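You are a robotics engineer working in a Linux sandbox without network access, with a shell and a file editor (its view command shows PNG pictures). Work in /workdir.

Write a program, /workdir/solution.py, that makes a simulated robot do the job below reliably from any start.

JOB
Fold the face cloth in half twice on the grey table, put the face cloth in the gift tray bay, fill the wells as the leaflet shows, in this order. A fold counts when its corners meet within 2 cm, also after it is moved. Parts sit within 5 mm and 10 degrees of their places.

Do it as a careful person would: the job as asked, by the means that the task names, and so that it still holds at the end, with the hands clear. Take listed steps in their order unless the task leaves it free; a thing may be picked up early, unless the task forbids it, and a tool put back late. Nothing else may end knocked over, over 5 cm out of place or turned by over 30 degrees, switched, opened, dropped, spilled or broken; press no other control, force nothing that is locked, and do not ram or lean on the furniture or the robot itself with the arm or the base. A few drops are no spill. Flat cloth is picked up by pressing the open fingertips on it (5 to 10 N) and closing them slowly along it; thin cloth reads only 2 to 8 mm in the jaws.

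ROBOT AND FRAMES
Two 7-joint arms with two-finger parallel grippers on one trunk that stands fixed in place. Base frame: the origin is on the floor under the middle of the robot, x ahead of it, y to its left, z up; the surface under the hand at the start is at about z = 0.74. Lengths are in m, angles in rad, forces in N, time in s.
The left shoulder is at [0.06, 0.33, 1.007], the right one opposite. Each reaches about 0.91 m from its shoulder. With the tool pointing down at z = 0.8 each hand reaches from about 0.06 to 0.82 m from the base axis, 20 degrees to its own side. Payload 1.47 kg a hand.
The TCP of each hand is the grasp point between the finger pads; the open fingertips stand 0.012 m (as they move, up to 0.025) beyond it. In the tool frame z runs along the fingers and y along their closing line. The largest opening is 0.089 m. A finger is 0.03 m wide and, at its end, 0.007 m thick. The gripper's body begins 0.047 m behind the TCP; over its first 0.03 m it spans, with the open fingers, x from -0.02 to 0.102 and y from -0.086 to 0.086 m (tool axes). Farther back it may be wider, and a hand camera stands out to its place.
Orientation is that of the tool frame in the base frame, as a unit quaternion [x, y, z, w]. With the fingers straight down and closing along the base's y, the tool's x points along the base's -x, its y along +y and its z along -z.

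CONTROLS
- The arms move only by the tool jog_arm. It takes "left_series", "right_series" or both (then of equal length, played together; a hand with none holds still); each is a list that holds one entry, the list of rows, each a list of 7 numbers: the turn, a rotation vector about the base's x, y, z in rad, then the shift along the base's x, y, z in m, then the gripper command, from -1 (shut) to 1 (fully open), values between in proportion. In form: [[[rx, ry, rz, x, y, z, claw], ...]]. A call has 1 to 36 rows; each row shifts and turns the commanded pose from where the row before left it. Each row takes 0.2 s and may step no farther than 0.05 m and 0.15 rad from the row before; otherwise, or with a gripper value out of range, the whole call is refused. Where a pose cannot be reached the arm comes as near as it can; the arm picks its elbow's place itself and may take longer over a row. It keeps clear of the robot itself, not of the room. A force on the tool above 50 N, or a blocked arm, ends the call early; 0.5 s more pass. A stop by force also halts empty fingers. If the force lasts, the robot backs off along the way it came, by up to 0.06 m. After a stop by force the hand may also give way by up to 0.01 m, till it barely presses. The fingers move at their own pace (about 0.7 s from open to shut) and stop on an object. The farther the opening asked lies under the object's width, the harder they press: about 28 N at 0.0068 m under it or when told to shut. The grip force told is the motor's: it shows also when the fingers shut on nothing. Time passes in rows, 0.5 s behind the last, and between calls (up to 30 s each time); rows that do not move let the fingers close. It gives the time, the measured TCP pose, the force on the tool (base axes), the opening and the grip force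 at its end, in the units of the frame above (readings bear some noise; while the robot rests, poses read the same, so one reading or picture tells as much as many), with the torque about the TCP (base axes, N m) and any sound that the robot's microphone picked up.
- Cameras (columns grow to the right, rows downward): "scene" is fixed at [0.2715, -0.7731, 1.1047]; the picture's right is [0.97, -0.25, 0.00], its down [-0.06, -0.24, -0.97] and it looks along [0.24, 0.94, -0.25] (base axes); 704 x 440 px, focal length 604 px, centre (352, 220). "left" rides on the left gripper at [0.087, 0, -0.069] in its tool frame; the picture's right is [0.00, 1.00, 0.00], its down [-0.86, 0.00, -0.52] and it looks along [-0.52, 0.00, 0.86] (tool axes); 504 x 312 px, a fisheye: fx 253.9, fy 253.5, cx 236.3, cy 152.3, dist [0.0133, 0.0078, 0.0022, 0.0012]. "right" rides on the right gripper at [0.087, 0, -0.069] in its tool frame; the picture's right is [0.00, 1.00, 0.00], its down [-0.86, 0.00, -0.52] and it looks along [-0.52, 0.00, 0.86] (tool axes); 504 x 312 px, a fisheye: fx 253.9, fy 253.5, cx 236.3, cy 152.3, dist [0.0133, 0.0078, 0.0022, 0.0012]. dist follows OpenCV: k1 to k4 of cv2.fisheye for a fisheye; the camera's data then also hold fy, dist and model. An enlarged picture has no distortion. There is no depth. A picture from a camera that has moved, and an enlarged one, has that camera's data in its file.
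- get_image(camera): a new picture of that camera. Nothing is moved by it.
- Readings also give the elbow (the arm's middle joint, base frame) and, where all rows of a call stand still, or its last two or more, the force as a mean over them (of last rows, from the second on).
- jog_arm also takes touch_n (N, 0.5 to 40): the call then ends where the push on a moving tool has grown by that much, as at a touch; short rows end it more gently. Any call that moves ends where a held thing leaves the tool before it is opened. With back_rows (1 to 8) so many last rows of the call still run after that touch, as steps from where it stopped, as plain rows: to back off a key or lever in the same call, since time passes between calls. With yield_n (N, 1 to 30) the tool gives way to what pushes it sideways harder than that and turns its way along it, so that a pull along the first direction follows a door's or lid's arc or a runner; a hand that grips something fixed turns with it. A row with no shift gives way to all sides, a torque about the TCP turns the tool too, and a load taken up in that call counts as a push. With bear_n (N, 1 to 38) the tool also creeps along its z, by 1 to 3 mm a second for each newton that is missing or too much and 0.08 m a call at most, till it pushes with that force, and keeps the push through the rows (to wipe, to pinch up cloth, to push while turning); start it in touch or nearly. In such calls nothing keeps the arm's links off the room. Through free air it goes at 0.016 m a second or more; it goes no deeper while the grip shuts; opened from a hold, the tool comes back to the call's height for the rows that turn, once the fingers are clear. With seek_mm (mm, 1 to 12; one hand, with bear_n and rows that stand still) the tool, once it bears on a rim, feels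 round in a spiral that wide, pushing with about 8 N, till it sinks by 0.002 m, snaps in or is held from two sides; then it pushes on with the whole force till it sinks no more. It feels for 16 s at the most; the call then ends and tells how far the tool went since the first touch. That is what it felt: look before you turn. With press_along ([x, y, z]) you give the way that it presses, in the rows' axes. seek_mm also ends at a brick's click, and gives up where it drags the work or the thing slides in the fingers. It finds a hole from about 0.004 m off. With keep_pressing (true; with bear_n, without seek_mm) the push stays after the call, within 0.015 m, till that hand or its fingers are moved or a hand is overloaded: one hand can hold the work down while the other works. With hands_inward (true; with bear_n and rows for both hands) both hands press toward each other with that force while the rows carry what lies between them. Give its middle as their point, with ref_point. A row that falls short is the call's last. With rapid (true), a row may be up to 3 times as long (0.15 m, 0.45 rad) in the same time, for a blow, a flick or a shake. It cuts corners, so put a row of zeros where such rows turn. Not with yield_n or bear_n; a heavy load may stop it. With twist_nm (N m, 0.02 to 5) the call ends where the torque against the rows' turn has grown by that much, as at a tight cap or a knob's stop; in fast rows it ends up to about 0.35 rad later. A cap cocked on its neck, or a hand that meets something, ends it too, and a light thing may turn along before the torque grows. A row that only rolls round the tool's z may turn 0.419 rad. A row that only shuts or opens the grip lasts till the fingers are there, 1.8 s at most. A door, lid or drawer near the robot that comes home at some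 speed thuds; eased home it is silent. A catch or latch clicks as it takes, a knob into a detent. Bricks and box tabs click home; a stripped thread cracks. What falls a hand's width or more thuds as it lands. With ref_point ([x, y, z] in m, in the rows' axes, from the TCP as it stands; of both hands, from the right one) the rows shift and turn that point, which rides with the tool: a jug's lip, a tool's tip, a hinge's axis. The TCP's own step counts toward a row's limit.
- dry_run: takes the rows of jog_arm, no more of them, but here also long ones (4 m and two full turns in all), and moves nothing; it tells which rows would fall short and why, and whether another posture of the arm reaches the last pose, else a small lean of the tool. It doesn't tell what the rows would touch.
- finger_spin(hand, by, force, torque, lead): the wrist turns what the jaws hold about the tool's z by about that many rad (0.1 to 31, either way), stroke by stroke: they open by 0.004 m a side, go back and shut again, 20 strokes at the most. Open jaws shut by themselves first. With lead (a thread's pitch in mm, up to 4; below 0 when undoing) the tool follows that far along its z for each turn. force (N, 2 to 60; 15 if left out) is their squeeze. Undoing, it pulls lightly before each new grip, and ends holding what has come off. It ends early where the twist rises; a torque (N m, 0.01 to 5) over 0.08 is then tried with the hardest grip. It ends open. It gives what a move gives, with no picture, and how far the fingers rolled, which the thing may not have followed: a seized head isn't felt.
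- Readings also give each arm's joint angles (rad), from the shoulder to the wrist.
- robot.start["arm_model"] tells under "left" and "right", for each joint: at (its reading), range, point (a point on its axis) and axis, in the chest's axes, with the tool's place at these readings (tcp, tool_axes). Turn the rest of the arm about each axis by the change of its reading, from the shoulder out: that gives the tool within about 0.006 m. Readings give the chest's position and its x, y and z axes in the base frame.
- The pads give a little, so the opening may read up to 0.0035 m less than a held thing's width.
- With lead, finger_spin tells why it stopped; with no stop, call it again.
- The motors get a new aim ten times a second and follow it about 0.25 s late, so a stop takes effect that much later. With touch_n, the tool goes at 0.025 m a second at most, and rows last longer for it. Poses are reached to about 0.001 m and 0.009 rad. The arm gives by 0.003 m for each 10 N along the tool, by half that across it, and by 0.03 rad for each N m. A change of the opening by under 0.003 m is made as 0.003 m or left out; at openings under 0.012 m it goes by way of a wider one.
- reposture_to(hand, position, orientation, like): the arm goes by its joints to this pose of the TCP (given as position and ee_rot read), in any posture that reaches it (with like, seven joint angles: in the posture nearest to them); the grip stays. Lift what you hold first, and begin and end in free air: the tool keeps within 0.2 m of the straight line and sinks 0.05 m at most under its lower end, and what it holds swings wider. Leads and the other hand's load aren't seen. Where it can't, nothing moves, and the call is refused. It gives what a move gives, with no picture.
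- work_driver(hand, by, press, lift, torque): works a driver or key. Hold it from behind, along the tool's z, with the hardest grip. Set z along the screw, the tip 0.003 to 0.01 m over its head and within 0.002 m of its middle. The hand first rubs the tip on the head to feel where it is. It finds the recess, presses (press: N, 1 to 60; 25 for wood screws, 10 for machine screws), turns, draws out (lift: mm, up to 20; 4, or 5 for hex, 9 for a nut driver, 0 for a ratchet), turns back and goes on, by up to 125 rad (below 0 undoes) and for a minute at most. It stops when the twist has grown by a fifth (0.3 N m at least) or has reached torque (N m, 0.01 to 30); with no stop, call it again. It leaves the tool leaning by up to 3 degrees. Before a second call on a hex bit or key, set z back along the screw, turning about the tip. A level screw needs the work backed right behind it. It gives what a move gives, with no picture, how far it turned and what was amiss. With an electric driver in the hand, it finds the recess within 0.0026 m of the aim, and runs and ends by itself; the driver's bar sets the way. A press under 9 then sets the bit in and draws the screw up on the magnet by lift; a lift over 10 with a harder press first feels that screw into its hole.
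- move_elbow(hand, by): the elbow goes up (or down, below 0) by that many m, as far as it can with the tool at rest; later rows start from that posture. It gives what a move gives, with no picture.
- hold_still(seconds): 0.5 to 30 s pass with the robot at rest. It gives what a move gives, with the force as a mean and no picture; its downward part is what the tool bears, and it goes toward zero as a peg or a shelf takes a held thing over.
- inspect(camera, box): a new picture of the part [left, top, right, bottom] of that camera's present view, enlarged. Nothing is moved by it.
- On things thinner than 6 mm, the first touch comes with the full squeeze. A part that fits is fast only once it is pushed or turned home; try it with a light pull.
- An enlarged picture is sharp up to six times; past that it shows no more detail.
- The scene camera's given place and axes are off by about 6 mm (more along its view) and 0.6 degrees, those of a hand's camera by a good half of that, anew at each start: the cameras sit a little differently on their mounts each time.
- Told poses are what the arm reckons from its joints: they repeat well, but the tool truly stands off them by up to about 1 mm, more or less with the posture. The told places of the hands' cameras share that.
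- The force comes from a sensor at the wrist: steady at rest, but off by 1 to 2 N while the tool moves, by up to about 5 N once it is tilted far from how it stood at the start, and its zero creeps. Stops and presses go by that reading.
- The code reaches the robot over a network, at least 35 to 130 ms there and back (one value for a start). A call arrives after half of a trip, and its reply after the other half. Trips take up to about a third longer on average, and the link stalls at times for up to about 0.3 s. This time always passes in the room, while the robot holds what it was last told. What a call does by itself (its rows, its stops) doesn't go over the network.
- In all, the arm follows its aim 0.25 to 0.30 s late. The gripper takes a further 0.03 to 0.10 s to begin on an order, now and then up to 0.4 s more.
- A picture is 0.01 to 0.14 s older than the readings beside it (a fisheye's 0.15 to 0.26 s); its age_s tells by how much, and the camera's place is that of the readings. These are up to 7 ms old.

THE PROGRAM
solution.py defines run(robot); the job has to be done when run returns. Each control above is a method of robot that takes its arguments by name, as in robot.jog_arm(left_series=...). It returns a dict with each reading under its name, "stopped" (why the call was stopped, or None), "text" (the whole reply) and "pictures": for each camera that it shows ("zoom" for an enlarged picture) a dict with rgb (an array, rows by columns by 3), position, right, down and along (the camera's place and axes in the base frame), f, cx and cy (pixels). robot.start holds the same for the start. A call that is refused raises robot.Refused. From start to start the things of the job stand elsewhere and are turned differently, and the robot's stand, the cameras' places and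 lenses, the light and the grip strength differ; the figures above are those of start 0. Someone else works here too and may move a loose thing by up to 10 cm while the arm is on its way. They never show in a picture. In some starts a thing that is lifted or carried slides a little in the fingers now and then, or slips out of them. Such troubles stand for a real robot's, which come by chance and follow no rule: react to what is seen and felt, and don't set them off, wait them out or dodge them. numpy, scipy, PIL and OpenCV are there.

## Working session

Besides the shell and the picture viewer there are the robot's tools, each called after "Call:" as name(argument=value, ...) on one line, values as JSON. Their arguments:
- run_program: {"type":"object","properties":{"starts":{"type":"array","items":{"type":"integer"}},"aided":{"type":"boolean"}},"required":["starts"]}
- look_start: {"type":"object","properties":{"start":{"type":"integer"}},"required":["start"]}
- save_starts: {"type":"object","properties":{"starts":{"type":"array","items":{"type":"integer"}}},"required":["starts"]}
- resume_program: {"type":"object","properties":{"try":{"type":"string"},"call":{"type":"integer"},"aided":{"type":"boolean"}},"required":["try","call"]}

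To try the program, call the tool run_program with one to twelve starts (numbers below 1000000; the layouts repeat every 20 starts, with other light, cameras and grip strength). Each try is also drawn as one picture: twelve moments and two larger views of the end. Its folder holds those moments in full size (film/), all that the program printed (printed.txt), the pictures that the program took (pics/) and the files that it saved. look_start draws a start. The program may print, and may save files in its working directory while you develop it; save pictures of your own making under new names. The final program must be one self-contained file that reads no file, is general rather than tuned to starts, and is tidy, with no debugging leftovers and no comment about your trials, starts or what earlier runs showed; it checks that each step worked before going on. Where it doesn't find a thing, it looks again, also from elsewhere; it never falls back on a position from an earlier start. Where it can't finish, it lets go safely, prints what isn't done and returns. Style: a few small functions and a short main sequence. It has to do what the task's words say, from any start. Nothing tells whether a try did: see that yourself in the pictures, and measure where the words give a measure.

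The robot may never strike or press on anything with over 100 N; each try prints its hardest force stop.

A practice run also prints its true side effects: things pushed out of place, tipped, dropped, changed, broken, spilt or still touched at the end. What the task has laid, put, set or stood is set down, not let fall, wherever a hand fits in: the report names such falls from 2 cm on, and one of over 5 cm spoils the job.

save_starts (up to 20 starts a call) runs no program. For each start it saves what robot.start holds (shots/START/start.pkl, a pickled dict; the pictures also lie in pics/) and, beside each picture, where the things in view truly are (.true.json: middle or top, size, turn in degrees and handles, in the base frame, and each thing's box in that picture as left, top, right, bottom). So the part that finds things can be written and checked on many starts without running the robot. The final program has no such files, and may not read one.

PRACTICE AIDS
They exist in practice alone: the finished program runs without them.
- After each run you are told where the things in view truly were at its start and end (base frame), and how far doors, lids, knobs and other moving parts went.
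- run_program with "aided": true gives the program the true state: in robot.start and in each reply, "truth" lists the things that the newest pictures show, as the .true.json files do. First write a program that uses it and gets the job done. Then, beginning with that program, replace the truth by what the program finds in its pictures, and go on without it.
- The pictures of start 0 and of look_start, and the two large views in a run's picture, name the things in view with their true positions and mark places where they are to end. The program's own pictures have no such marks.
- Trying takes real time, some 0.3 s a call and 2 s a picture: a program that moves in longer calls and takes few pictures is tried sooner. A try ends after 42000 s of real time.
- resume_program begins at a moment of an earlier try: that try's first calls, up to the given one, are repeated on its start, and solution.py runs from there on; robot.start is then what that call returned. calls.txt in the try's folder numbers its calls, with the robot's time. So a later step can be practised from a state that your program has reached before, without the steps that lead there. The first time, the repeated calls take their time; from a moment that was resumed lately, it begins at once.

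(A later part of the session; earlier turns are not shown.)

```bash
cd /workdir && cat src/a_head.py src/b_arms.py src/c_see.py
```

```text
"""Folds the face cloth twice, lays it in the gift tray's bay and fills the wells.

Lengths are in m and angles in degrees, in the base frame. Everything is found with the hand cameras.
"""
from collections import namedtuple

import cv2
import numpy as np
from scipy.ndimage import gaussian_filter1d, maximum_filter1d
from scipy.optimize import least_squares
from scipy.spatial.transform import Rotation

MM = 0.001
TABLE = 0.74
UP = np.array([0.0, 0.0, 1.0])
OPEN = 0.0888
SHOULDER = {"left": np.array([0.06, 0.33, 1.007]), "right": np.array([0.06, -0.33, 1.007])}

# width and height of a part, radius of the circle that its top shows, and how far down the fingers take it
Shape = namedtuple("Shape", "width height top grip")
SOAP = Shape(0.038, 0.025, 0.0178, 0.0105)
VIAL = Shape(0.025, 0.068, 0.0085, 0.044)
BALM = Shape(0.018, 0.064, 0.009, 0.040)
SOAP_HUES = {"red": -5, "orange": 16, "yellow": 50, "green": 130, "blue": 221, "purple": 257}

# The tray's frame lies amid the six large wells, with y toward the bay. The wells are in the leaflet's order.
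Well = namedtuple("Well", "kind shape at")
WELLS = [
    Well("red", SOAP, (-0.060, 0.0275)), Well("orange", SOAP, (0.0, 0.0275)), Well("yellow", SOAP, (0.060, 0.0275)),
    Well("green", SOAP, (-0.060, -0.0275)), Well("blue", SOAP, (0.0, -0.0275)), Well("purple", SOAP, (0.060, -0.0275)),
    Well("vial", VIAL, (0.074, -0.0767)), Well("vial", VIAL, (0.034, -0.0767)),
    Well("balm", BALM, (-0.004, -0.0767)), Well("balm", BALM, (-0.040, -0.0767)), Well("balm", BALM, (-0.076, -0.0767)),
]
SHAPES = {well.kind: well.shape for well in WELLS}
TRAY_MIDDLE, TRAY_HALF = (0.0, 0.0715), (0.1, 0.175)
BAY_MIDDLE, BAY_HALF = (0.0, 0.149), (0.096, 0.093)
FLOOR, FOAM, WALL = TABLE + 0.004, TABLE + 0.016, TABLE + 0.024


class Trouble(Exception):
    """A step cannot be done."""


# ---------------------------------------------------------------- geometry

def unit(v):
    return v / np.linalg.norm(v)


def dist(a, b):
    return np.linalg.norm(np.subtract(a, b), axis=-1)


def heading(v):
    return np.degrees(np.arctan2(v[1], v[0]))


def toward(angle):
    return np.stack([np.cos(np.radians(angle)), np.sin(np.radians(angle))], -1)


def wrap(angle):
    return (angle + 180) % 360 - 180


def cross(a, b):
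    return a[..., 0] * b[..., 1] - a[..., 1] * b[..., 0]


def at_height(xy, z):
    xy = np.asarray(xy, float)
    return np.concatenate([xy, np.full(xy.shape[:-1] + (1,), z)], -1)


def on_tray(tray, local):
    """Base-frame place of points given in the frame of a tray (x, y, angle)."""
    local = np.asarray(local, float)
    return tray[:2] + local[..., :1] * toward(tray[2]) + local[..., 1:] * toward(tray[2] + 90)


def off_tray(tray, xy):
    """How far points lie outside the tray; below 0 inside it."""
    d = xy - on_tray(tray, TRAY_MIDDLE)
    return np.maximum(abs(d @ toward(tray[2])) - TRAY_HALF[0], abs(d @ toward(tray[2] + 90)) - TRAY_HALF[1])


def tool(facing, lean=0.0):
    """Fingers down, the camera on the side that `facing` points to, the fingers leaning that way by `lean`."""
    return Rotation.from_euler("ZY", [facing, -lean], degrees=True).as_matrix() @ np.diag([1.0, -1.0, -1.0])


def facing_and_lean(turn):
    return np.array([wrap(heading(-turn[:2, 1]) - 90), np.degrees(np.arcsin(turn[2, 0]))])


def tip_length(opening):
    """How far the fingertips stand beyond the TCP: they swing on links as the jaws move."""
    return np.sqrt(0.055 ** 2 - (opening / 2 - 0.0089) ** 2) - 0.030


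def tips_at(xy, z, turn, opening=0.01):
    """The TCP that puts the middle of the fingertips over xy and their lowest edge at height z."""
    return at_height(xy, z + 0.015 * abs(turn[2, 0])) - turn[:, 2] * tip_length(opening)


def in_reach(hand, tcp, turn):
    wrist = tcp - 0.247 * turn[:, 2] - SHOULDER[hand]
    along = wrist @ turn[:, 2]
    return np.hypot(along, np.linalg.norm(wrist - along * turn[:, 2]) - 0.076) < 0.617


def least_lean(hand, xy, z, facing):
    """The least lean with which the fingertips reach a place, or 90."""
    for lean in range(75):
        turn = tool(facing, lean)
        if in_reach(hand, tips_at(xy, z, turn), turn):
            return lean
    return 90


def outward(hand, xy):
    return heading(xy - SHOULDER[hand][:2])


# ---------------------------------------------------------------- arms and cameras

# A point of a hand's way; what is None stays as it is.
Via = namedtuple("Via", "tcp turn opening", defaults=(None, None, None))
REST = {"left": Via((0.36, 0.46, 1.05), tool(10, 10)), "right": Via((0.33, -0.40, 1.05), tool(-10, 10))}
MIDDLE_FACING = {"left": -60, "right": 50}


class Arms:
    def __init__(self, robot):
        self.robot, self.now = robot, robot.start
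        self.asked = {hand: min(self.width(hand), OPEN) for hand in SHOULDER}
        self.mount = {hand: np.zeros(6) for hand in SHOULDER}
        self.lens = {}
        for hand in SHOULDER:
            picture, (tcp, turn) = robot.start["pictures"][hand], self.pose(hand)
            self.lens[hand] = dict(picture, position=(np.array(picture["position"]) - tcp) @ turn,
                                   axes=turn.T @ camera_axes(picture))

    def pose(self, hand):
        return np.array(self.now[hand + "_position"]), Rotation.from_quat(self.now[hand + "_ee_rot"]).as_matrix()

    def width(self, hand):
        return self.now[hand + "_width"]

    def move(self, ways, step=0.045, swing=0.14, **options):
        """Takes each hand along its list of Vias, together. Tells whether the call was stopped."""
        state = {hand: Via(*self.pose(hand), self.asked[hand]) for hand in ways}
        rows = {hand: [] for hand in ways}
        for vias in zip(*ways.values()):
            legs = {}
            for hand, via in zip(ways, vias):
                old = state[hand]
                new = state[hand] = Via(*(o if n is None else n for o, n in zip(old, via)))
                legs[hand] = np.r_[Rotation.from_matrix(new.turn @ old.turn.T).as_rotvec(), np.subtract(new.tcp, old.tcp)]
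            count = 1 + int(max(max(dist(leg[:3], 0) / swing, dist(leg[3:], 0) / step) for leg in legs.values()))
            for hand, leg in legs.items():
                rows[hand] += [[*leg / count, state[hand].opening / OPEN * 2 - 1]] * count
        for first in range(0, len(rows[hand]), 36):
            series = {hand + "_series": [np.array(rows[hand][first:first + 36]).tolist()] for hand in ways}
            self.now = self.robot.jog_arm(**series, **options)
            if self.now["stopped"]:
                break
        self.asked.update({hand: state[hand].opening for hand in ways})
        return bool(self.now["stopped"])

    def travel(self, **ways):
        """A brisk move of empty hands through free air. The wrist turns the way that keeps it off its stop."""
        legs = {hand: [self.halfway(hand, via), via, Via()] for hand, via in ways.items()}
        if self.move(legs, step=0.08, swing=0.3, rapid=True):
            raise Trouble("a hand was stopped on its way: " + self.now["stopped"])

    def halfway(self, hand, via):
        tcp, turn = self.pose(hand)
        goal = Via(*(o if n is None else n for o, n in zip((tcp, turn, None), via)))
        facings, leans = np.transpose([facing_and_lean(turn), facing_and_lean(goal.turn)])
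        facings = wrap(facings - MIDDLE_FACING[hand]) + MIDDLE_FACING[hand]
        return Via((tcp + goal.tcp) / 2, tool(facings.mean(), leans.mean()), via.opening)

    def view(self, hand, point, facing, distance, lean=22, slant=0):
        """The Via from which the camera sees a point, `slant` degrees off straight down toward `facing`."""
        turn = tool(facing, lean)
        camera = point - distance * tool(facing, slant)[:, 2]
        return Via(camera - turn @ self.lens[hand]["position"], turn)

    def picture(self, hand, point, radius):
        """An undistorted picture of what lies within about `radius` of a point."""
        (tcp, turn), lens = self.pose(hand), self.lens[hand]
        ray = ((point - tcp) @ turn - lens["position"]) @ lens["axes"]
        middle = np.array([lens["cx"], lens["cy"]]) + lens["f"] * np.arccos(unit(ray)[2]) * unit(ray[:2])
        half = lens["f"] * np.arctan(radius / dist(ray, 0))
        box = np.clip(np.r_[middle - half, middle + half], 0, lens["rgb"].shape[1::-1] * 2)
        picture = self.robot.inspect(camera=hand, box=[int(v) for v in box])["pictures"]["zoom"]
        picture = dict(picture, hand=hand, axes=camera_axes(picture), rgb=without_cast(picture["rgb"]),
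                       body=turn @ lens["axes"])
        return without_fingers(remounted(picture, self.mount[hand]), tcp, turn, self.width(hand))

    def look(self, hand, point, facing, distance, radius, lean=22, slant=0):
        self.travel(**{hand: self.view(hand, point, facing, distance, lean, slant)})
        return self.picture(hand, point, radius)


# ---------------------------------------------------------------- pictures

def camera_axes(picture):
    return np.array([picture["right"], picture["down"], picture["along"]], float).T


def without_cast(rgb):
    rgb = cv2.GaussianBlur(rgb.astype(np.float32), (0, 0), 1.0)
    most, least = rgb.max(2), rgb.min(2)
    grey = rgb[(most - least < 0.25 * most) & (most > 50) & (most < 245)]
    return rgb / np.median(grey / grey.mean(1, keepdims=True), axis=0) if len(grey) > 500 else rgb


def without_fingers(picture, tcp, turn, opening):
    """The picture with nan where the hand's own fingers are."""
    hidden = np.zeros(picture["rgb"].shape[:2], np.uint8)
    for side in (-1, 1):
        finger = [[x, side * (opening / 2 + y), tip_length(opening) - back] for x in (-0.02, 0.02)
                  for back, y in ((-0.004, -0.004), (-0.004, 0.012), (0.06, -0.004), (0.06, 0.04))]
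        cv2.fillConvexPoly(hidden, cv2.convexHull(pixels(picture, tcp + finger @ turn.T).astype(np.int32)), 1)
    return dict(picture, rgb=np.where(hidden[..., None], np.float32("nan"), picture["rgb"]))


def remounted(picture, error):
    """The picture with its camera shifted and turned on the mount by `error`."""
    body = picture["body"]
    return dict(picture, position=picture["position"] + body @ error[:3],
                axes=Rotation.from_rotvec(body @ error[3:]).as_matrix() @ picture["axes"])


def pixels(picture, points):
    seen = (points - picture["position"]) @ picture["axes"]
    return picture["f"] * seen[..., :2] / np.maximum(seen[..., 2:], 1e-4) + [picture["cx"], picture["cy"]]


def places(picture, uv, z):
    rays = at_height((uv - [picture["cx"], picture["cy"]]) / picture["f"], 1.0) @ picture["axes"].T
    return (picture["position"] + rays * (z - picture["position"][2]) / rays[..., 2:])[..., :2]


def colours(picture, xy, z):
    """The colours seen at a sheet of points at height z; nan outside the picture."""
    uv = pixels(picture, at_height(xy, z)).astype(np.float32)
    return cv2.remap(picture["rgb"], uv[..., 0], uv[..., 1], cv2.INTER_LINEAR, borderValue=(np.nan,) * 3)


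def grid(middle, half):
    low, high = np.subtract(middle, half), np.add(middle, half)
    return np.stack(np.meshgrid(*(np.arange(a, b, MM) for a, b in zip(low, high)), indexing="ij"), -1)


def roundness(pictures, xy, z, radius):
    """For each point of a grid, how well (up to 1) the pictures show a level circle round it at height z."""
    total, count = 0, 0
    for picture in pictures:
        dx, dy = np.gradient(colours(picture, xy, z), axis=(0, 1))
        edge = ((dx + 1j * dy) ** 2).sum(2)
        count, edge = count + np.isfinite(edge), np.nan_to_num(edge)
        total = total + edge / (abs(edge) + 60)
    edge = total / np.maximum(count, min(2, len(pictures)))
    span = np.arange(-int(radius / MM) - 4, int(radius / MM) + 5)
    offset = span[:, None] + 1j * span
    ring = np.exp(-0.5 * ((abs(offset) - radius / MM) / 1.1) ** 2)
    ring = ring / ring.sum() * np.exp(2j * np.angle(offset))
    return cv2.filter2D(edge.real, -1, ring.real) + cv2.filter2D(edge.imag, -1, ring.imag)


def tints(pictures, xy, z):
    """Hue, saturation and brightness that each picture shows at a grid of points at height z."""
    seen = [colours(picture, xy, z) for picture in pictures]
    return [(np.isfinite(rgb[..., 0]), *cv2.split(cv2.cvtColor(np.nan_to_num(rgb), cv2.COLOR_RGB2HSV))) for rgb in seen]


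def share(sheets, radius, test):
    """For each point of the grid, the share of a ring round it whose tints pass a test."""
    passed = sum(shown & test(*hsv) for shown, *hsv in sheets) / np.maximum(sum(shown for shown, *_ in sheets), min(2, len(sheets)))
    span = np.arange(-20, 21)
    ring = np.exp(-0.5 * (abs(span[:, None] + 1j * span) - radius / MM) ** 2)
    return cv2.filter2D(passed, -1, ring / ring.sum())


def peaks(score, xy, least):
    top = (score >= cv2.dilate(score, np.ones((25, 25)))) & (score > least)
    return xy[top][np.argsort(-score[top])]


def circle(picture, middle, z, radius):
    """The exact middle of a level circle near `middle`, from where the colour round it ends; or None."""
    rays = toward(np.arange(0, 360, 6.0))
    radii = np.arange(radius + 4 * MM, radius - 4 * MM, -0.2 * MM)
    terms = np.c_[rays, np.ones(len(rays))]
    for _ in range(3):
        seen = np.log(colours(picture, middle + rays[:, None] * radii[:, None], z) + 10)
        if np.isnan(seen).any():
            return None
        change = dist(seen, seen[:, :5].mean(1, keepdims=True))
        edge = radii[(change > np.minimum(0.5 * change.max(1, keepdims=True), 0.3)).argmax(1)]
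        kept = np.ones(len(rays), bool)
        for _ in range(4):
            fit = np.linalg.lstsq(terms[kept], edge[kept], rcond=None)[0]
            miss = abs(terms @ fit - edge)
            kept = miss < max(0.5 * MM, 2 * np.median(miss))
        middle = middle + fit[:2]
    return middle if np.median(miss) < 0.2 * MM + 0.03 * radius and abs(fit[2] - radius) < 2 * MM else None
```

```bash
cd /workdir && cat src/d_scene.py src/e_parts.py
```

```text
# ---------------------------------------------------------------- tray, table and parts

Part = namedtuple("Part", "kind at")
CLOSE = 0.2  # parts and wells are sighted from the same distance, so that what is left of the camera's error cancels


def well_circle(well, filled):
    """Height and radius of the circle that a well shows: its rim, or the top of its part."""
    return (FLOOR + well.shape.height, well.shape.top) if filled else (FOAM, well.shape.width / 2 + 0.7 * MM)


def find_tray(picture, near, within, filled=()):
    """The tray's (x, y, angle) from the pattern of its wells, or None. Given a rough angle, half of them will do."""
    xy = grid(near[:2], within + 0.12)
    circles = [well_circle(well, well in filled) for well in WELLS]
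    scores = {c: roundness([picture], xy, *c) for c in set(circles)}
    lenient = {c: cv2.dilate(score, np.ones((3, 3))) for c, score in scores.items()}
    local = np.array([well.at for well in WELLS])
    angles = np.arange(0, 360, 1.5) if len(near) == 2 else near[2] + np.arange(-30, 31, 1.0)
    needed = 10 if len(near) == 2 else 5
    best, tray = 0, None
    for anchor in (1, 4):
        offsets = local - local[anchor]
        turned = offsets[:, :1, None] * toward(angles) + offsets[:, 1:, None] * toward(angles + 90)
        for start in peaks(scores[circles[anchor]], xy, 0.25)[:20]:
            cells = np.clip(np.rint((start + turned - xy[0, 0]) / MM).astype(int), 0, np.array(xy.shape[:2]) - 1)
            seen = np.array([lenient[c][cell[:, 0], cell[:, 1]] for c, cell in zip(circles, cells)])
            fits = seen.mean(0) * ((seen > 0.3).sum(0) >= needed)
            angle = angles[fits.argmax()]
            origin = on_tray(np.r_[start, angle], -local[anchor])
            if fits.max() > best and abs(origin - near[:2]).max() < within:
                best, tray = fits.max(), np.r_[origin, wrap(angle)]
    return tray


def search_tray(arms, filled=()):
    for spot in ((0.62, -0.1), (0.55, 0.1), (0.55, -0.35), (0.7, -0.2), (0.4, -0.1)):
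        picture = arms.look("right", at_height(spot, FOAM), 0, 0.42, 0.28, lean=30, slant=10)
        tray = find_tray(picture, spot, 0.22, filled)
        if tray is not None:
            return tray
    raise Trouble("the gift tray was not found")


def calibrate(arms, pictures, tray):
    """Finds how each camera really sits on its mount, from the wells' rims seen from several sides."""
    sightings = []
    for picture in pictures:
        seen = find_tray(picture, tray, 0.025)
        for well in WELLS if seen is not None else []:
            middle = circle(picture, on_tray(seen, well.at), *well_circle(well, False))
            if middle is not None:
                sightings.append((picture, well.at, pixels(picture, at_height(middle, FOAM))))

    def misfit(x):
        error = {"left": x[:6], "right": x[6:12]}
        misses = [pixels(remounted(p, error[p["hand"]]), at_height(on_tray(x[12:15], at), FOAM + x[15])) - uv
                  for p, at, uv in sightings]
        return np.r_[np.ravel(misses) / 0.5, x[:12] / np.tile([0.003] * 3 + [0.005] * 3, 2), x[15] / (0.5 * MM)]

    x = np.r_[np.zeros(12), tray, 0]
    for loss in ("soft_l1", "cauchy"):
        x = least_squares(misfit, x, loss=loss, f_scale=2, x_scale="jac").x
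    arms.mount = {"left": x[:6], "right": x[6:12]}
    return x[12:15]


def front_edge(pictures, tray, nearest):
    """The x of the table's front edge: the straight border just before the nearest part that all pictures agree on."""
    xy = grid((nearest - 0.04, tray[1] + 0.15), (0.04, 0.25))
    steps = [abs(np.gradient(np.log(colours(p, xy, TABLE).mean(2) + 10), axis=0)) for p in pictures]
    strength = np.ma.median(np.ma.median(np.ma.masked_invalid(steps), axis=2), axis=0).filled(0)
    return xy[gaussian_filter1d(strength, 1.5).argmax(), 0, 0]


def is_brown(hue, saturation, brightness):
    return (abs(wrap(hue - 15)) < 18) & (saturation > 0.3) & (brightness < 180)


def find_parts(pictures, xy, least=0.42):
    """The upright parts within a grid, the clearest first: round tops of the right colour, or a vial's brown shoulder."""
    soap, balm = (roundness(pictures, xy, TABLE + shape.height, shape.top) for shape in (SOAP, BALM))
    sides = tints(pictures, xy, TABLE + 0.018)
    scores = {kind: soap * (share(sides, 0.016, lambda h, s, v: (abs(wrap(h - hue)) < 12) & (s > 0.3)) > 0.4)
              for kind, hue in SOAP_HUES.items()}
    tops = tints(pictures, xy, TABLE + 0.066)
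    scores["balm"] = balm * (share(tops, 0.005, lambda h, s, v: (s < 0.2) & (v > 120)) > 0.75)
    shoulders = tints(pictures, xy, TABLE + 0.044)
    on, beside = (share(shoulders, radius, is_brown) for radius in (0.0105, 0.018))
    scores["vial"] = (1.5 * on - beside) * share(tops, 0.005, lambda h, s, v: (s < 0.25) | (v < 50))
    found = [(score[tuple(np.rint((at - xy[0, 0]) / MM).astype(int))] + (kind != "balm"), Part(kind, at))
             for kind, score in scores.items() for at in peaks(score, xy, least)]
    parts = []
    for _, part in sorted(found, key=lambda item: -item[0]):
        if all(dist(part.at, p.at) > (SHAPES[part.kind].width + SHAPES[p.kind].width) / 2 - 3 * MM for p in parts):
            parts.append(part)
    return parts


class Scene:
    """What is known of the table: the tray, the front edge, the loose parts and the wells filled so far."""

    def __init__(self, arms):
        self.arms, self.filled = arms, []
        arms.travel(left=REST["left"]._replace(opening=OPEN), right=Via(arms.pose("right")[0] + 0.03 * UP, None, OPEN))
        self.tray = search_tray(arms)
        pictures = self.overview()
        wells = at_height(on_tray(self.tray, (0, -0.02)), FOAM)
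        close = [arms.look("right", wells, facing, CLOSE, 0.13) for facing in (90, 0, -90)]
        arms.travel(right=REST["right"])
        between = at_height(self.tray[:2] + [-0.08, 0.1], FOAM)
        pictures += [arms.look("left", between, facing, 0.42, 0.28, 35, 15) for facing in (-90, -10)]
        arms.travel(left=REST["left"])
        self.tray = calibrate(arms, pictures + close, self.tray)
        pictures = [remounted(picture, arms.mount[picture["hand"]]) for picture in pictures]
        self.note_parts(pictures)
        self.edge = front_edge(pictures, self.tray, min([part.at[0] for part in self.parts] + [self.tray[0] - 0.2]))

    def overview(self):
        """Three pictures of the table before the tray, from different sides."""
        views = (((-0.17, 0.20), 0, 22, 5), ((-0.17, 0.08), 170, 8, -20), ((-0.16, 0.02), 80, 22, 5))
        return [self.arms.look("right", at_height(self.tray[:2] + shift, TABLE), facing, 0.4, 0.28, lean, slant)
                for shift, facing, lean, slant in views]

    def note_parts(self, pictures):
        wanted = [well.kind for well in WELLS if well not in self.filled]
        self.parts = []
        for part in find_parts(pictures, grid(self.tray[:2] + [-0.13, 0.17], (0.2, 0.38))):
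            if part.kind in wanted and off_tray(self.tray, part.at) > 0:
                wanted.remove(part.kind)
                self.parts.append(part)

    def standing(self, but=None):
        """Place, radius and top of each part, loose or in its well."""
        parts = [(p.at, SHAPES[p.kind], TABLE) for p in self.parts if p is not but]
        parts += [(on_tray(self.tray, well.at), well.shape, FLOOR) for well in self.filled]
        return [(at, shape.width / 2, ground + shape.height) for at, shape, ground in parts]


# ---------------------------------------------------------------- moving the parts

def hand_points(shape, turn, opening):
    """Points on the fingers and on the rim of the part between them, from the middle of the part's foot."""
    tips = (shape.height - shape.grip + 0.015 * turn[2, 0]) * UP
    fingers = [[x, side * (opening / 2 + out * (0.007 + 0.45 * up)), -up]
               for x in (-0.015, 0, 0.015) for side in (-1, 1) for out in (0, 1) for up in np.arange(0, 0.07, 0.015)]
    return tips + fingers @ turn.T, at_height(shape.width / 2 * toward(np.arange(0, 360, 30.0)), 0)


def best_facing(scene, part, lean, opening):
    """The facing that reaches a part and leaves the fingers most room beside the other parts and the tray."""
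    def merit(facing):
        turn = tool(facing, lean)
        points = at_height(part.at, TABLE) + hand_points(SHAPES[part.kind], turn, opening)[0]
        gaps = [np.maximum(off_tray(scene.tray, points[:, :2]), points[:, 2] - WALL)]
        gaps += [np.maximum(dist(points[:, :2], at) - radius, points[:, 2] - top) for at, radius, top in scene.standing(part)]
        reached = in_reach("right", tips_at(part.at, TABLE + SHAPES[part.kind].height, turn), turn)
        return reached + min(np.min(gaps), 0.012) - 3e-5 * abs(facing)
    return max(range(-70, 121, 10), key=merit)


def sight_part(scene, part, facing):
    """Where a part stands exactly, seen from straight above; None if it is not there."""
    shape = SHAPES[part.kind]
    top = TABLE + shape.height
    picture = scene.arms.look("right", at_height(part.at, top), facing, CLOSE, 0.06)
    for seen in find_parts([picture], grid(part.at, 0.045), 0.3):
        if seen.kind == part.kind and dist(seen.at, part.at) < 0.012:
            exact = circle(picture, seen.at, top - 0.012 * (shape is VIAL), shape.width / 2 - 0.7 * MM * (shape is SOAP))
            return seen.at if exact is None else exact
    return None


def holds(arms, shape):
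    return 0.6 * shape.width < arms.width("right") < shape.width + 0.004


def pick(scene, part, lean):
    """Takes a part with the right hand. Gives the place of its foot in the tool frame, or None."""
    arms, shape = scene.arms, SHAPES[part.kind]
    opening = arms.asked["right"] = shape.width + 0.014
    facing = best_facing(scene, part, lean, opening)
    turn = tool(facing, lean)
    at = sight_part(scene, part, facing)
    if at is None:
        return None
    grasp = tips_at(at + 0.006 * turn[2, 0] * toward(facing), TABLE + shape.height - shape.grip, turn, shape.width)
    above = Via(at_height(grasp[:2], TABLE + 0.115), turn)
    arms.move({"right": [above, Via(grasp + (shape.grip + 0.006) * UP), Via()]})
    if not arms.move({"right": [Via(grasp, turn)]}, touch_n=4):
        arms.move({"right": [Via(grasp, turn, 0.0), Via()]})
        if holds(arms, shape):
            scene.parts = [p for p in scene.parts if p is not part]
            tcp, turn = arms.pose("right")
            return (at_height(at, TABLE) - tcp) @ turn * [1, 0, 1]
    arms.move({"right": [Via(opening=opening), above]})
    return None


def foot_at(foot, xy, z, turn):
    return Via(at_height(xy, z) - turn @ foot, turn)


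def foot_place(arms, foot):
    tcp, turn = arms.pose("right")
    return tcp + turn @ foot


def low_route(scene, shape, start, end, turns):
    """The places of a carried part's foot, one for each of the hand's turns, on the lowest way past all else."""
    points = np.array([np.vstack(hand_points(shape, turn, shape.width)) for turn in turns])
    share = np.linspace(0, 1, len(turns))[:, None]
    routes = []
    for bend in np.arange(-0.1, 0.11, 0.02):
        for skew in (0.6, 1, 1.7):
            line = start + share * (end - start) + bend * np.sin(np.pi * share ** skew) * toward(heading(end - start) + 90)
            xy = line[:, None] + points[..., :2]
            tops = [np.where(off_tray(scene.tray, xy) < 0.008, WALL, TABLE - 0.004)]
            tops += [np.where(dist(xy, at) < radius + 0.008, top, 0) for at, radius, top in scene.standing()]
            z = maximum_filter1d((np.max(tops, 0) - points[..., 2]).max(1), 3) + 0.01
            cost = dist(line[1:], line[:-1]) @ (z[1:] - TABLE + 0.02) + (line[1:-1, 0] < scene.edge + 0.05).sum() * MM
            routes.append((cost, np.c_[line, z]))
    return min(routes, key=lambda route: route[0])[1]


def carry(scene, shape, foot, xy, turn):
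    """Brings the held part low over xy, where a slip does least harm. Tells whether it is still held."""
    arms = scene.arms
    start = foot_place(arms, foot)[:2]
    count = 5 + int(dist(start, xy) / 0.022)
    turns = [tool(*angles) for angles in np.linspace(facing_and_lean(arms.pose("right")[1]), facing_and_lean(turn), count)]
    way = [foot_at(foot, place[:2], place[2], t) for place, t in zip(low_route(scene, shape, start, xy, turns), turns)]
    return not arms.move({"right": [way[0], *way, Via()]}, step=0.035) and holds(arms, shape)


def let_go(arms, shape):
    tcp, _ = arms.pose("right")
    arms.move({"right": [Via(opening=shape.width + 0.007), Via(), Via(at_height(tcp[:2], TABLE + 0.12))]})


def set_down(scene, kind, foot, xy):
    """Stands the held part on the table. Tells whether it got there."""
    arms, shape = scene.arms, SHAPES[kind]
    turn = arms.pose("right")[1]
    arrived = carry(scene, shape, foot, xy, turn)
    if arrived:
        arms.move({"right": [foot_at(foot, xy, TABLE - 0.006, turn)]}, touch_n=3)
        scene.parts.append(Part(kind, xy))
    let_go(arms, shape)
    return arrived


def free_spot(scene, near, below_y=np.inf):
    """A roomy place on the table before the tray, and not far from `near`."""
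    xy = grid((scene.edge + 0.1, scene.tray[1] + 0.08), (0.07, 0.16))[::4, ::4].reshape(-1, 2)
    room = [dist(xy, at) - radius for at, radius, _ in scene.standing()]
    room += [off_tray(scene.tray, xy), below_y - xy[:, 1] + 0.045]
    return xy[(np.minimum(np.min(room, 0), 0.045) - 0.03 * dist(xy, near)).argmax()]


def sight_well(scene, well, facing):
    """Where an empty well lies exactly, after bringing the tray's place up to date; None if it is not seen there."""
    picture = scene.arms.look("right", at_height(on_tray(scene.tray, well.at), FOAM), facing, CLOSE, 0.13)
    tray = find_tray(picture, scene.tray, 0.025, scene.filled)
    if tray is None:
        return None
    scene.tray = tray
    return circle(picture, on_tray(tray, well.at), *well_circle(well, False))


def insert(arms, foot, xy, turn):
    """Lowers the held part into a well, feeling for it if it meets the rim. Tells whether it is in."""
    arms.move({"right": [foot_at(foot, xy, FOAM + 0.01, turn), Via()]}, step=0.02)
    miss = xy - foot_place(arms, foot)[:2]
    tcp, turn = arms.pose("right")
    over = tcp + at_height(miss, -0.002)
    arms.move({"right": [Via(over, turn), Via(over - (FOAM + 0.01 - FLOOR) * UP)]}, touch_n=3)
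    if foot_place(arms, foot)[2] > FLOOR + 0.007:
        arms.move({"right": [Via()] * 3}, bear_n=6, seek_mm=5, press_along=[0, 0, -1])
    return foot_place(arms, foot)[2] < FLOOR + 0.007


def fill(scene, well):
    """One attempt to bring a part into its well. Tells whether it is in."""
    arms, facing = scene.arms, (scene.tray[2] + 90) % 180 - 90
    parts = [p for p in scene.parts if p.kind == well.kind]
    xy = sight_well(scene, well, facing) if parts else None
    if xy is None:
        return False
    part = min(parts, key=lambda p: dist(p.at, xy))
    lean = max(least_lean("right", xy, FLOOR + 0.03, facing),
               least_lean("right", part.at, TABLE + 0.03, outward("right", part.at)))
    foot = pick(scene, part, lean)
    if foot is None:
        return False
    arrived = carry(scene, well.shape, foot, xy, tool(facing, lean))
    if arrived and not insert(arms, foot, xy, tool(facing, lean)):
        set_down(scene, well.kind, foot, free_spot(scene, xy))
        return False
    let_go(arms, well.shape)
    return arrived


def fill_wells(scene):
    for well in WELLS:
        for _ in range(2):
            if fill(scene, well):
                scene.filled.append(well)
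                break
            scene.arms.asked["right"] = OPEN
            scene.tray = search_tray(scene.arms, scene.filled)
            scene.note_parts(scene.overview())
        else:
            print("not done: the well of a", well.kind)


def clear_room(scene, below_y):
    """Moves the parts that would stand in the way of the folding further to the right."""
    for _ in range(8):
        in_way = [p for p in scene.parts if p.at[1] > below_y + 0.06 * (SHAPES[p.kind] is SOAP)]
        if not in_way:
            return
        part = min(in_way, key=lambda p: p.at[1])
        foot = pick(scene, part, least_lean("right", part.at, TABLE + 0.03, outward("right", part.at)))
        if foot is None or not set_down(scene, part.kind, foot, free_spot(scene, part.at, below_y - 0.01)):
            scene.arms.asked["right"] = OPEN
            scene.note_parts(scene.overview())
```

```bash
cd /workdir && cat src/f_cloth.py src/z_main.py dev.py solution.py
```

```text
# ---------------------------------------------------------------- seeing the cloth

SIDE = 0.275
Corner = namedtuple("Corner", "at inward index doubt")
Patch = namedtuple("Patch", "middle along length width fill")


def cloth_outline(picture, near, within, z=TABLE + 0.004):
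    """The outline of the largest yellow patch: anticlockwise, a point for each mm. None if there is no large one."""
    xy = grid(near, within)
    red, green, blue = np.moveaxis(np.nan_to_num(colours(picture, xy, z)), 2, 0)
    yellow = (red - blue > 0.28 * (red + 10)) & (green - blue > 0.62 * (red - blue)) & (green - blue < 1.15 * (red - blue))
    mask = cv2.morphologyEx(yellow.astype(np.uint8), cv2.MORPH_CLOSE, np.ones((3, 3)))
    contour = max(cv2.findContours(mask, cv2.RETR_EXTERNAL, cv2.CHAIN_APPROX_NONE)[0], key=cv2.contourArea, default=None)
    if contour is None or cv2.contourArea(contour) < 3000:
        return None
    line = gaussian_filter1d(xy[contour[:, 0, 1], contour[:, 0, 0]], 1.5, axis=0, mode="wrap")
    line = line[::int(np.sign(cross(line, np.roll(line, -1, 0)).sum()))]
    length = np.cumsum(dist(line, np.roll(line, 1, 0)))
    return np.transpose([np.interp(np.arange(0, length[-1], MM), length, c, period=length[-1]) for c in line.T])


def straight(points):
    """Middle, direction and roughness of a run of points."""
    middle = points.mean(0)
    _, spread, axes = np.linalg.svd(points - middle, full_matrices=False)
    return middle, axes[0] * np.sign(axes[0] @ (points[-1] - points[0])), spread[1] / np.sqrt(len(points))


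def find_corners(outline):
    """The corners of an outline. The cloth's own are sharp and square with straight sides: they leave little doubt."""
    def opening(u, v):
        return np.degrees(np.arctan2(cross(u, v), (u * v).sum(-1))) % 360

    angles = opening(np.roll(outline, -18, 0) - outline, np.roll(outline, 18, 0) - outline)
    corners = []
    for index in np.flatnonzero((angles < 135) & (-angles == maximum_filter1d(-angles, 31, mode="wrap"))):
        (p, u, rough_u), (q, v, rough_v) = (straight(outline[(index + way * np.arange(6, 45)) % len(outline)]) for way in (1, -1))
        if 25 < opening(u, v) < 150:
            tip = p + u * cross(q - p, v) / cross(u, v)
            blunt = dist(outline, tip).min()
            doubt = abs(opening(u, v) - 90) / 15 + blunt / 0.004 + max(rough_u, rough_v) / MM
            corners.append(Corner(tip if blunt < 0.006 else outline[index], heading(u + v), index, doubt))
    return corners


def corner_near(outline, xy, within):
    corners = [c for c in find_corners(outline) if dist(c.at, xy) < within] if outline is not None else []
    return min(corners, key=lambda c: c.doubt, default=None)


def corner_pair(outline):
    """Two of the cloth's own corners with their whole edge lying open, the cloth to the left of it; or None."""
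    corners = [c for c in find_corners(outline) if c.doubt < 2.6]
    pairs = [(a, b) for a in corners for b in corners
             if 0.88 < (b.index - a.index) % len(outline) * MM / SIDE < 1.15 and dist(a.at, b.at) > 0.7 * SIDE]
    return min(pairs, key=lambda p: p[0].doubt + p[1].doubt + abs(wrap(heading(p[1].at - p[0].at) - 80)) / 45, default=None)


def as_patch(outline, along):
    """The rectangle that an outline fits, measured along the side that is nearest to a direction."""
    steps = np.roll(outline, -10, 0) - outline
    angle = np.degrees(np.angle(np.sum((steps[:, 0] + 1j * steps[:, 1]) ** 4))) / 4
    angle += 90 * np.round(wrap(along - angle) / 90)
    axes = toward(np.array([angle, angle + 90]))
    low, high = np.percentile(outline @ axes.T, [6, 94], axis=0)
    area = cross(outline, np.roll(outline, -1, 0)).sum() / 2
    return Patch((low + high) / 2 @ axes, angle, *(high - low), area / np.prod(np.ptp(outline @ axes.T, axis=0)))


def look_at_cloth(scene, near):
    """The cloth's outline from straight above. It is looked for round `near`, then further afield."""
    arms = scene.arms
    arms.asked["left"] = OPEN
    for shift in ((0, 0), (0, 0.2), (0.15, 0), (0, -0.2)):
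        spot = np.add(near, shift)
        for _ in range(2):
            picture = arms.look("left", at_height(spot, TABLE), outward("left", spot) / 2, 0.42, 0.28, 25, 5)
            outline = cloth_outline(picture, spot, 0.27)
            if outline is None or abs(outline - spot).max() < 0.22:
                break
            spot = (outline.min(0) + outline.max(0)) / 2
        if outline is not None:
            return outline
    raise Trouble("the face cloth was not found")


# ---------------------------------------------------------------- folding the cloth

RIGHT_LEAN = 30
CORNER_INSET, CORNER_GAP = {"left": 0.02, "right": 0.02}, 0.04
CORNER_BACK = {"left": (0.02, 0.0145), "right": (0.034, 0.0145)}
END_INSET, END_GAP, END_BACK = 0.028, 0.05, 0.048
CARRY_INSET, CARRY_GAP, CARRY_FORCE = 0.035, 0.06, 9


def fingers_at(xy, height, turn, opening=None):
    """The Via that puts the lowest edge of the fingertips over xy, at a height above the table."""
    low_edge = 0.012 * unit(turn[:2, 0]) * (turn[2, 0] > 0.15)
    return Via(tips_at(xy + low_edge, TABLE + height, turn, opening or 0.01), turn, opening)


def pinch(arms, hand, xy, turn, gap, force=7, top=0.012):
    """Presses the open fingertips on the cloth and closes them along it. Tells whether cloth is in the jaws."""
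    arms.move({hand: [fingers_at(xy, top + 0.03, turn, gap), fingers_at(xy, top, turn, gap), Via()]})
    arms.move({hand: [fingers_at(xy, -0.01, turn, gap)]}, touch_n=5)
    arms.move({hand: [Via(), Via(opening=0.0), Via()]}, bear_n=force, press_along=[0, 0, -1])
    return has_cloth(arms, hand)


def has_cloth(arms, hand):
    return arms.width(hand) > 0.0012


def release(arms, hands, gap):
    arms.move({hand: [Via(opening=gap), Via(), Via(arms.pose(hand)[0] + 0.09 * UP)] for hand in hands})


def left_turn(xy, facing):
    return tool(facing, least_lean("left", xy, TABLE, facing))


def drag(scene, outline, about, shift, twist):
    """Slides the cloth by its leading part, so that the point `about` moves by `shift` and the rest trails flat."""
    arms, contour = scene.arms, outline.astype(np.float32)
    spots = grid(outline.mean(0), 0.15)[::5, ::5].reshape(-1, 2)
    depth = np.array([cv2.pointPolygonTest(contour, tuple(spot), True) for spot in spots])
    start = spots[((spots - about) @ unit(shift) - 3 * np.maximum(0.035 - depth, 0)).argmax()]
    end = about + shift + dist(start, about) * toward(heading(start - about) + twist)
    end[0] = max(end[0], scene.edge + 0.04)
    facing = heading(end - start) % 180 - 90
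    arms.travel(left=fingers_at(start, 0.12, left_turn(start, facing), 0.05))
    if pinch(arms, "left", start, left_turn(start, facing), 0.05, top=0.04):
        arms.move({"left": [fingers_at(start + 0.1 * (end - start), 0.03, left_turn(start, facing)),
                            fingers_at(end, 0.025, left_turn(end, facing + twist))]}, step=0.035)
    release(arms, ["left"], 0.05)
    return outline.mean(0) + end - start


def corner_turns(angle, left_lean=0):
    """How the hands stand at the ends of an edge that runs at `angle`: each closes along its corner's diagonal."""
    return {"left": tool(angle - 135, left_lean), "right": tool(angle - 45, RIGHT_LEAN)}


def can_take(scene, right, left):
    angle = heading(left.at - right.at)
    turns = corner_turns(angle)
    return (abs(wrap(angle - 85)) < 30 and off_tray(scene.tray, right.at) > 0.04 and
            all(corner.at[0] > scene.edge + 0.02 and
                in_reach(hand, *fingers_at(corner.at + CORNER_INSET[hand] * toward(corner.inward), 0, turns[hand])[:2])
                for hand, corner in (("right", right), ("left", left))))


def take_corners(arms, right, left):
    """Pinches up a corner with each hand, after a close look at it. Tells whether both are held."""
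    corners, turns = {"right": right, "left": left}, corner_turns(heading(left.at - right.at))
    arms.travel(**{hand: fingers_at(c.at, 0.14, turns[hand], CORNER_GAP) for hand, c in corners.items()})
    arms.move({hand: [fingers_at(c.at + 0.02 * toward(c.inward), 0.055, turns[hand], CORNER_GAP), Via()] for hand, c in corners.items()})
    for hand, corner in corners.items():
        picture = arms.picture(hand, at_height(corner.at, TABLE), 0.08)
        corner = corner_near(cloth_outline(picture, corner.at, 0.1), corner.at, 0.02)
        if corner is None or not pinch(arms, hand, corner.at + CORNER_INSET[hand] * toward(corner.inward), turns[hand], CORNER_GAP):
            return False
    return True


def first_fold(scene, start):
    """Hangs the cloth from two corners, lays its lower half on the table from `start` toward the robot and brings
    the held corners down on the lower ones. Tells whether all of that went through."""
    arms, span = scene.arms, 0.75 * SIDE

    def along(*stations, left_lean=0):
        turns = corner_turns(90, left_lean)
        return {hand: [fingers_at(start + [x, span * (hand == "left")], height, turns[hand]) for x, height in stations]
                for hand in turns}

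    def held():
        return all(has_cloth(arms, hand) for hand in SHOULDER)

    rise = {hand: [Via(arms.pose(hand)[0] + 0.04 * UP)] + way for hand, way in along((0, 0.15), (0.03, 0.29)).items()}
    if arms.move(rise, step=0.04) or not held():
        return False
    before = arms.pose("left")[0]
    taut = arms.move({"left": [Via(before + [0, 0.07, 0])]}, touch_n=2)
    span += arms.pose("left")[0][1] - before[1] - 0.005
    if not taut or not held() or arms.move(along((0.04, 0.255), (-0.04, 0.21), (-0.11, 0.15), (-0.185, 0.085)), step=0.03):
        return False
    if arms.move(along((-0.14, 0.095), (-0.11, 0.09), (-0.11, 0.09), left_lean=15), step=0.03) or not held():
        return False
    lower = {}
    for hand in SHOULDER:
        xy = start + [0.015, span + 0.014 if hand == "left" else -0.014]
        corner = corner_near(cloth_outline(arms.picture(hand, at_height(xy, TABLE), 0.1), xy, 0.1), xy, 0.05)
        if corner is None:
            return False
        lower[hand] = corner.at
    angle = heading(lower["left"] - lower["right"])
    ahead, turns = toward(angle - 90), corner_turns(angle)
    goal = {hand: lower[hand] - back * ahead + inward * toward(angle) * (1 if hand == "right" else -1)
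            for hand, (back, inward) in CORNER_BACK.items()}
    slack = span - dist(*goal.values())
    goal = {hand: xy + min(slack + 0.004, 0) / 2 * toward(angle) * (1 if hand == "left" else -1) for hand, xy in goal.items()}
    stopped = arms.move({hand: [fingers_at(goal[hand] - back * ahead, height, turns[hand])
                                for back, height in ((0.025, 0.06), (0.005, 0.03), (0, 0.012))] for hand in goal}, step=0.025)
    return not stopped and held()


def second_fold(scene, strip):
    """Hangs the strip from one end, lays its lower half and brings the held end down on the lower one."""
    arms, out = scene.arms, toward(strip.along)
    turn = tool(strip.along - 90)
    start = strip.middle + out * (strip.length / 2 - END_INSET)
    arms.travel(left=fingers_at(start, 0.1, turn, END_GAP))
    if not pinch(arms, "left", start, turn, END_GAP):
        return False
    stations = ((-0.01, 0.05), (-0.05, 0.17), (-0.04, 0.26), (0.03, 0.26), (0.03, 0.225), (-0.04, 0.185), (-0.11, 0.135),
                (-0.165, 0.075), (-0.125, 0.085), (-0.1, 0.08), (-0.1, 0.08))
    if arms.move({"left": [fingers_at(start + s * out, height, turn) for s, height in stations]}, step=0.03) or not has_cloth(arms, "left"):
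        return False
    xy = start + 0.01 * out - 0.5 * strip.width * toward(strip.along + 90)
    corner = corner_near(cloth_outline(arms.picture("left", at_height(xy, TABLE), 0.12), xy, 0.12), xy, 0.06)
    if corner is None:
        return False
    angle = corner.inward - 135
    goal = corner.at + 0.5 * strip.width * toward(angle + 90) - END_BACK * toward(angle)
    way = [fingers_at(goal - back * toward(angle), height, tool(angle - 90)) for back, height in ((0.025, 0.06), (0.005, 0.03), (0, 0.016))]
    return not arms.move({"left": way}, step=0.025) and has_cloth(arms, "left")


def into_bay(scene, square):
    """Hangs the folded cloth from its open ends and lays it in the bay, fold first."""
    arms, angle = scene.arms, scene.tray[2] + 90
    start = square.middle + toward(square.along) * (square.length / 2 - CARRY_INSET)
    turn = left_turn(start, square.along - 90)
    arms.travel(left=fingers_at(start, 0.1, turn, CARRY_GAP))
    if not pinch(arms, "left", start, turn, CARRY_GAP, CARRY_FORCE, 0.025):
        return False
    goal = on_tray(scene.tray, BAY_MIDDLE) + toward(angle) * (square.length / 2 - CARRY_INSET - 0.02)
    there = left_turn(goal - 0.09 * toward(angle), angle - 90)
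    way = [fingers_at(start - s * toward(square.along), height, turn) for s, height in ((0.005, 0.04), (0.04, 0.1), (0.07, 0.145))]
    way += [fingers_at(goal - s * toward(angle), height, there) for s, height in ((0.09, 0.145), (0.085, 0.1), (0.045, 0.07), (0.01, 0.04), (0, 0.026))]
    return not arms.move({"left": way}, step=0.03) and has_cloth(arms, "left")


def fold_cloth(scene):
    arms = scene.arms
    start = np.array([scene.edge + 0.145, scene.tray[1] + 0.355])
    clear_room(scene, start[1] - 0.12)
    arms.travel(right=REST["right"]._replace(opening=OPEN))
    near = start + [0.06, 0.04]
    for _ in range(4):
        outline = look_at_cloth(scene, near)
        pair = corner_pair(outline)
        if pair and can_take(scene, *pair):
            done = take_corners(arms, *pair) and first_fold(scene, start)
            release(arms, SHOULDER, CORNER_GAP + 0.01)
            arms.travel(right=REST["right"], left=Via())
            near = start + [-0.05, 0.12]
            if done:
                break
        elif pair:
            twist = np.clip(wrap(80 - heading(pair[1].at - pair[0].at)), -45, 45)
            near = drag(scene, outline, pair[0].at, start + [-0.01, -0.015] - pair[0].at, twist)
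        else:
            near = drag(scene, outline, outline.mean(0), np.array([-0.06, 0.11]), 0)
    else:
        raise Trouble("the first fold")
    strip = as_patch(look_at_cloth(scene, near), 90)
    done = second_fold(scene, strip)
    release(arms, ["left"], END_GAP + 0.01)
    square = as_patch(look_at_cloth(scene, strip.middle + [0, 0.05]), 90)
    into_bay(scene, square)
    release(arms, ["left"], CARRY_GAP + 0.005)
    as_patch(look_at_cloth(scene, on_tray(scene.tray, BAY_MIDDLE)), 90)
    arms.travel(left=REST["left"])
def run(robot):
    arms = Arms(robot)
    scene = Scene(arms)
    fill_wells(scene)
"""logging wrappers for development"""
import os,time,pickle,functools,numpy as np
np.set_printoptions(suppress=True,linewidth=200,precision=4)
def log(*a):
    with open('log.txt','a') as f: print(*a,file=f)
def start_no(): return int(os.getcwd().split('start')[-1].split('_')[0])
class Spy:
    def __init__(s,r): s._r=r; s.start=r.start; s.Refused=r.Refused; s.t=0; s.n=0; s.truth=r.start.get('truth'); s.known={}; s.shots=[]
    def true(s,name): return [t for t in s.truth or [] if name in t['name']]
    def __getattr__(s,n):
        def f(**k):
            t=time.time(); r=getattr(s._r,n)(**k); s.t=r.get('time',s.t); s.n+=1
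            if 'truth' in r and r['pictures']: s.truth=r['truth']
            keep=[l for l in r['text'].split('\n') if not any(x in l for x in('chest','elbow','joint','torque','ee_rot')) or 'reach' in l or 'stop' in l]
            with open('texts.txt','a') as g: print(s.n,n,'real %.1f'%(time.time()-t),{a:(len(b[0]) if 'series' in a else b) for a,b in k.items()},' | '.join(keep),file=g)
            for l in r['text'].split('\n'):
                if 'out of reach' in l: log('   !!',s.n,l[:170])
            return r
        return f
def fmt(x):
    if isinstance(x,np.ndarray): return str(np.round(x,4)) if x.size<13 else 'arr'
    if isinstance(x,(tuple,list)): return '('+','.join(fmt(y) for y in x[:12])+')'
    if isinstance(x,float): return '%.4f'%x
    if isinstance(x,dict): return 'dict'
    return str(x) if isinstance(x,(str,int,bool,np.bool_,type(None))) else '.'
def trace(P,spy,names,args=True):
    for n in names.split():
        def w(f,n=n):
            @functools.wraps(f)
            def g(*a,**k):
                r=f(*a,**k); log('%d t=%.1f'%(spy.n,spy.t),n,fmt([x for x in a if fmt(x) not in('.','dict')]) if args else '','->',fmt(r)); return r
            return g
        setattr(P,n,w(getattr(P,n)))
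def keep_pictures(P,spy):
    f=P.Arms.picture
    def g(self,hand,point,radius):
        p=f(self,hand,point,radius); q=dict(p,rgb=np.clip(p['rgb'],0,400).astype(np.float16),point=np.array(point))
        pickle.dump((q,spy.truth,{k:v for k,v in self.now.items() if k not in('pictures','truth','text')}),open('pic_%03d.pkl'%spy.n,'wb')); return p
    P.Arms.picture=g
def cloth_truth(spy):
    t=spy.true('face cloth'); return np.array(t[0]['own_corners']) if t else None
def cstr(spy,O):
    c=cloth_truth(spy)
    if c is None: return 'none'
    c=np.rint((c-[*O,.74])*1000).astype(int); t=spy.true('face cloth')[0]
    return ' '.join('%d,%d,%d'%tuple(q) for q in c)+' open %.2f top %d'%(t['lies_open'],(t['top_z']-.74)*1000)
def watch_cloth(P,spy):
    """truth of the corners at each picture, and a scene picture after each move with cloth in a hand"""
    import cv2
    O=np.array([t for t in spy.start['truth'] if t['name']=='grey table'][0]['top'][:2]); spy.O=O; spy.on=False
    f=P.Arms.picture
    def g(self,hand,point,radius):
        p=f(self,hand,point,radius)
        if spy.on: log('   pic',spy.n,hand,cstr(spy,O))
        return p
    P.Arms.picture=g
    m=P.Arms.move
    def h(self,ways,*a,**k):
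        r=m(self,ways,*a,**k)
        if spy.on and any(self.asked[x]==0 for x in ways):
            w=' '.join('%s w%.1f tip%s'%(x[0],self.width(x)*1000,np.rint((self.pose(x)[0]+self.pose(x)[1][:,2]*.0245-[*O,.74])*1000).astype(int)) for x in ways)
            im=spy.get_image(camera='scene')['pictures']['scene']['rgb']; cv2.imwrite('sc_%03d.jpg'%spy.n,im[:,:,::-1])
            log('   mv',spy.n,'t%.1f'%spy.t,w,'|',cstr(spy,O),'STOP' if r else '')
        return r
    P.Arms.move=h
def watch_parts(P,spy):
    """true place of the held part against the program's idea, just before it goes in"""
    f=P.insert
    def g(arms,foot,xy,turn):
        spy.get_image(camera='right'); b=P.foot_place(arms,foot)
        c=[t for t in spy.truth if any(k in t['name'] for k in('guest','vial','balm'))]
        if c:
            t=min(c,key=lambda t:np.linalg.norm(np.array(t['centre'])-b-[0,0,.02]))
            log('   held',t['name'],np.round((np.array(t['centre'])-[0,0,t['size'][2]/2]-b)*1000,1),'tilt',t['tilt'])
        t0=spy.t; r=f(arms,foot,xy,turn); log('%d t=%.1f insert %s took %.1f foot z %.1f'%(spy.n,spy.t,r,spy.t-t0,(P.foot_place(arms,foot)[2]-.744)*1000)); return r
    P.insert=g
import sys; sys.path.insert(0,'/workdir')
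import prog as P, dev
from dev import *
from prog import *
def fold_a(scene,strip):
    arms,out=scene.arms,toward(strip.along); turn=tool(strip.along-90)
    a=strip.middle+out*(strip.length/2-P.END_INSET); c=strip.middle-out*(strip.length/2-P.END_INSET-0.016)
    arms.travel(left=fingers_at(a,0.1,turn,P.END_GAP))
    if not P.pinch(arms,'left',a,turn,P.END_GAP): return False
    way=[fingers_at(a+(c-a)*(0.5*s+0.25*(1-np.cos(np.pi*s))),0.008+0.085*np.sin(np.pi*s)+0.012*s,turn) for s in np.linspace(0,1,11)[1:]]
    arms.move({'left':way[:5]},step=0.035); return not arms.move({'left':way[5:]},step=0.035)
def run(robot):
    spy=Spy(robot); s=start_no(); keep_pictures(P,spy); watch_cloth(P,spy); watch_parts(P,spy)
    trace(P,spy,'search_tray front_edge sight_part carry set_down corner_pair can_take drag pinch take_corners first_fold second_fold into_bay as_patch corner_near',args=False)
    arms=P.Arms(spy); scene=P.Scene(arms)
    log('tray err',(scene.tray-[*(spy.O+[-.083,-.3695]),0])*[1000,1000,1],'edge err',scene.edge-spy.O[0]+.37,'parts',len(scene.parts))
    if s in (6,9,14,4):
        P.fill_wells(scene)
        arms.look('right',P.at_height(scene.tray[:2],0.76),0,0.3,0.15)
        return
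    if s in (3,8,11,19):
        P.second_fold=fold_a; log('variant A')
        f=P.as_patch; n=[0]
        def g(o,along): n[0]+=1; return f(o,-90 if n[0]==2 else along)
        P.as_patch=g
    c=P.clear_room
    def cr(*a): c(*a); spy.on=True
    P.clear_room=cr
    P.fold_cloth(scene)
```

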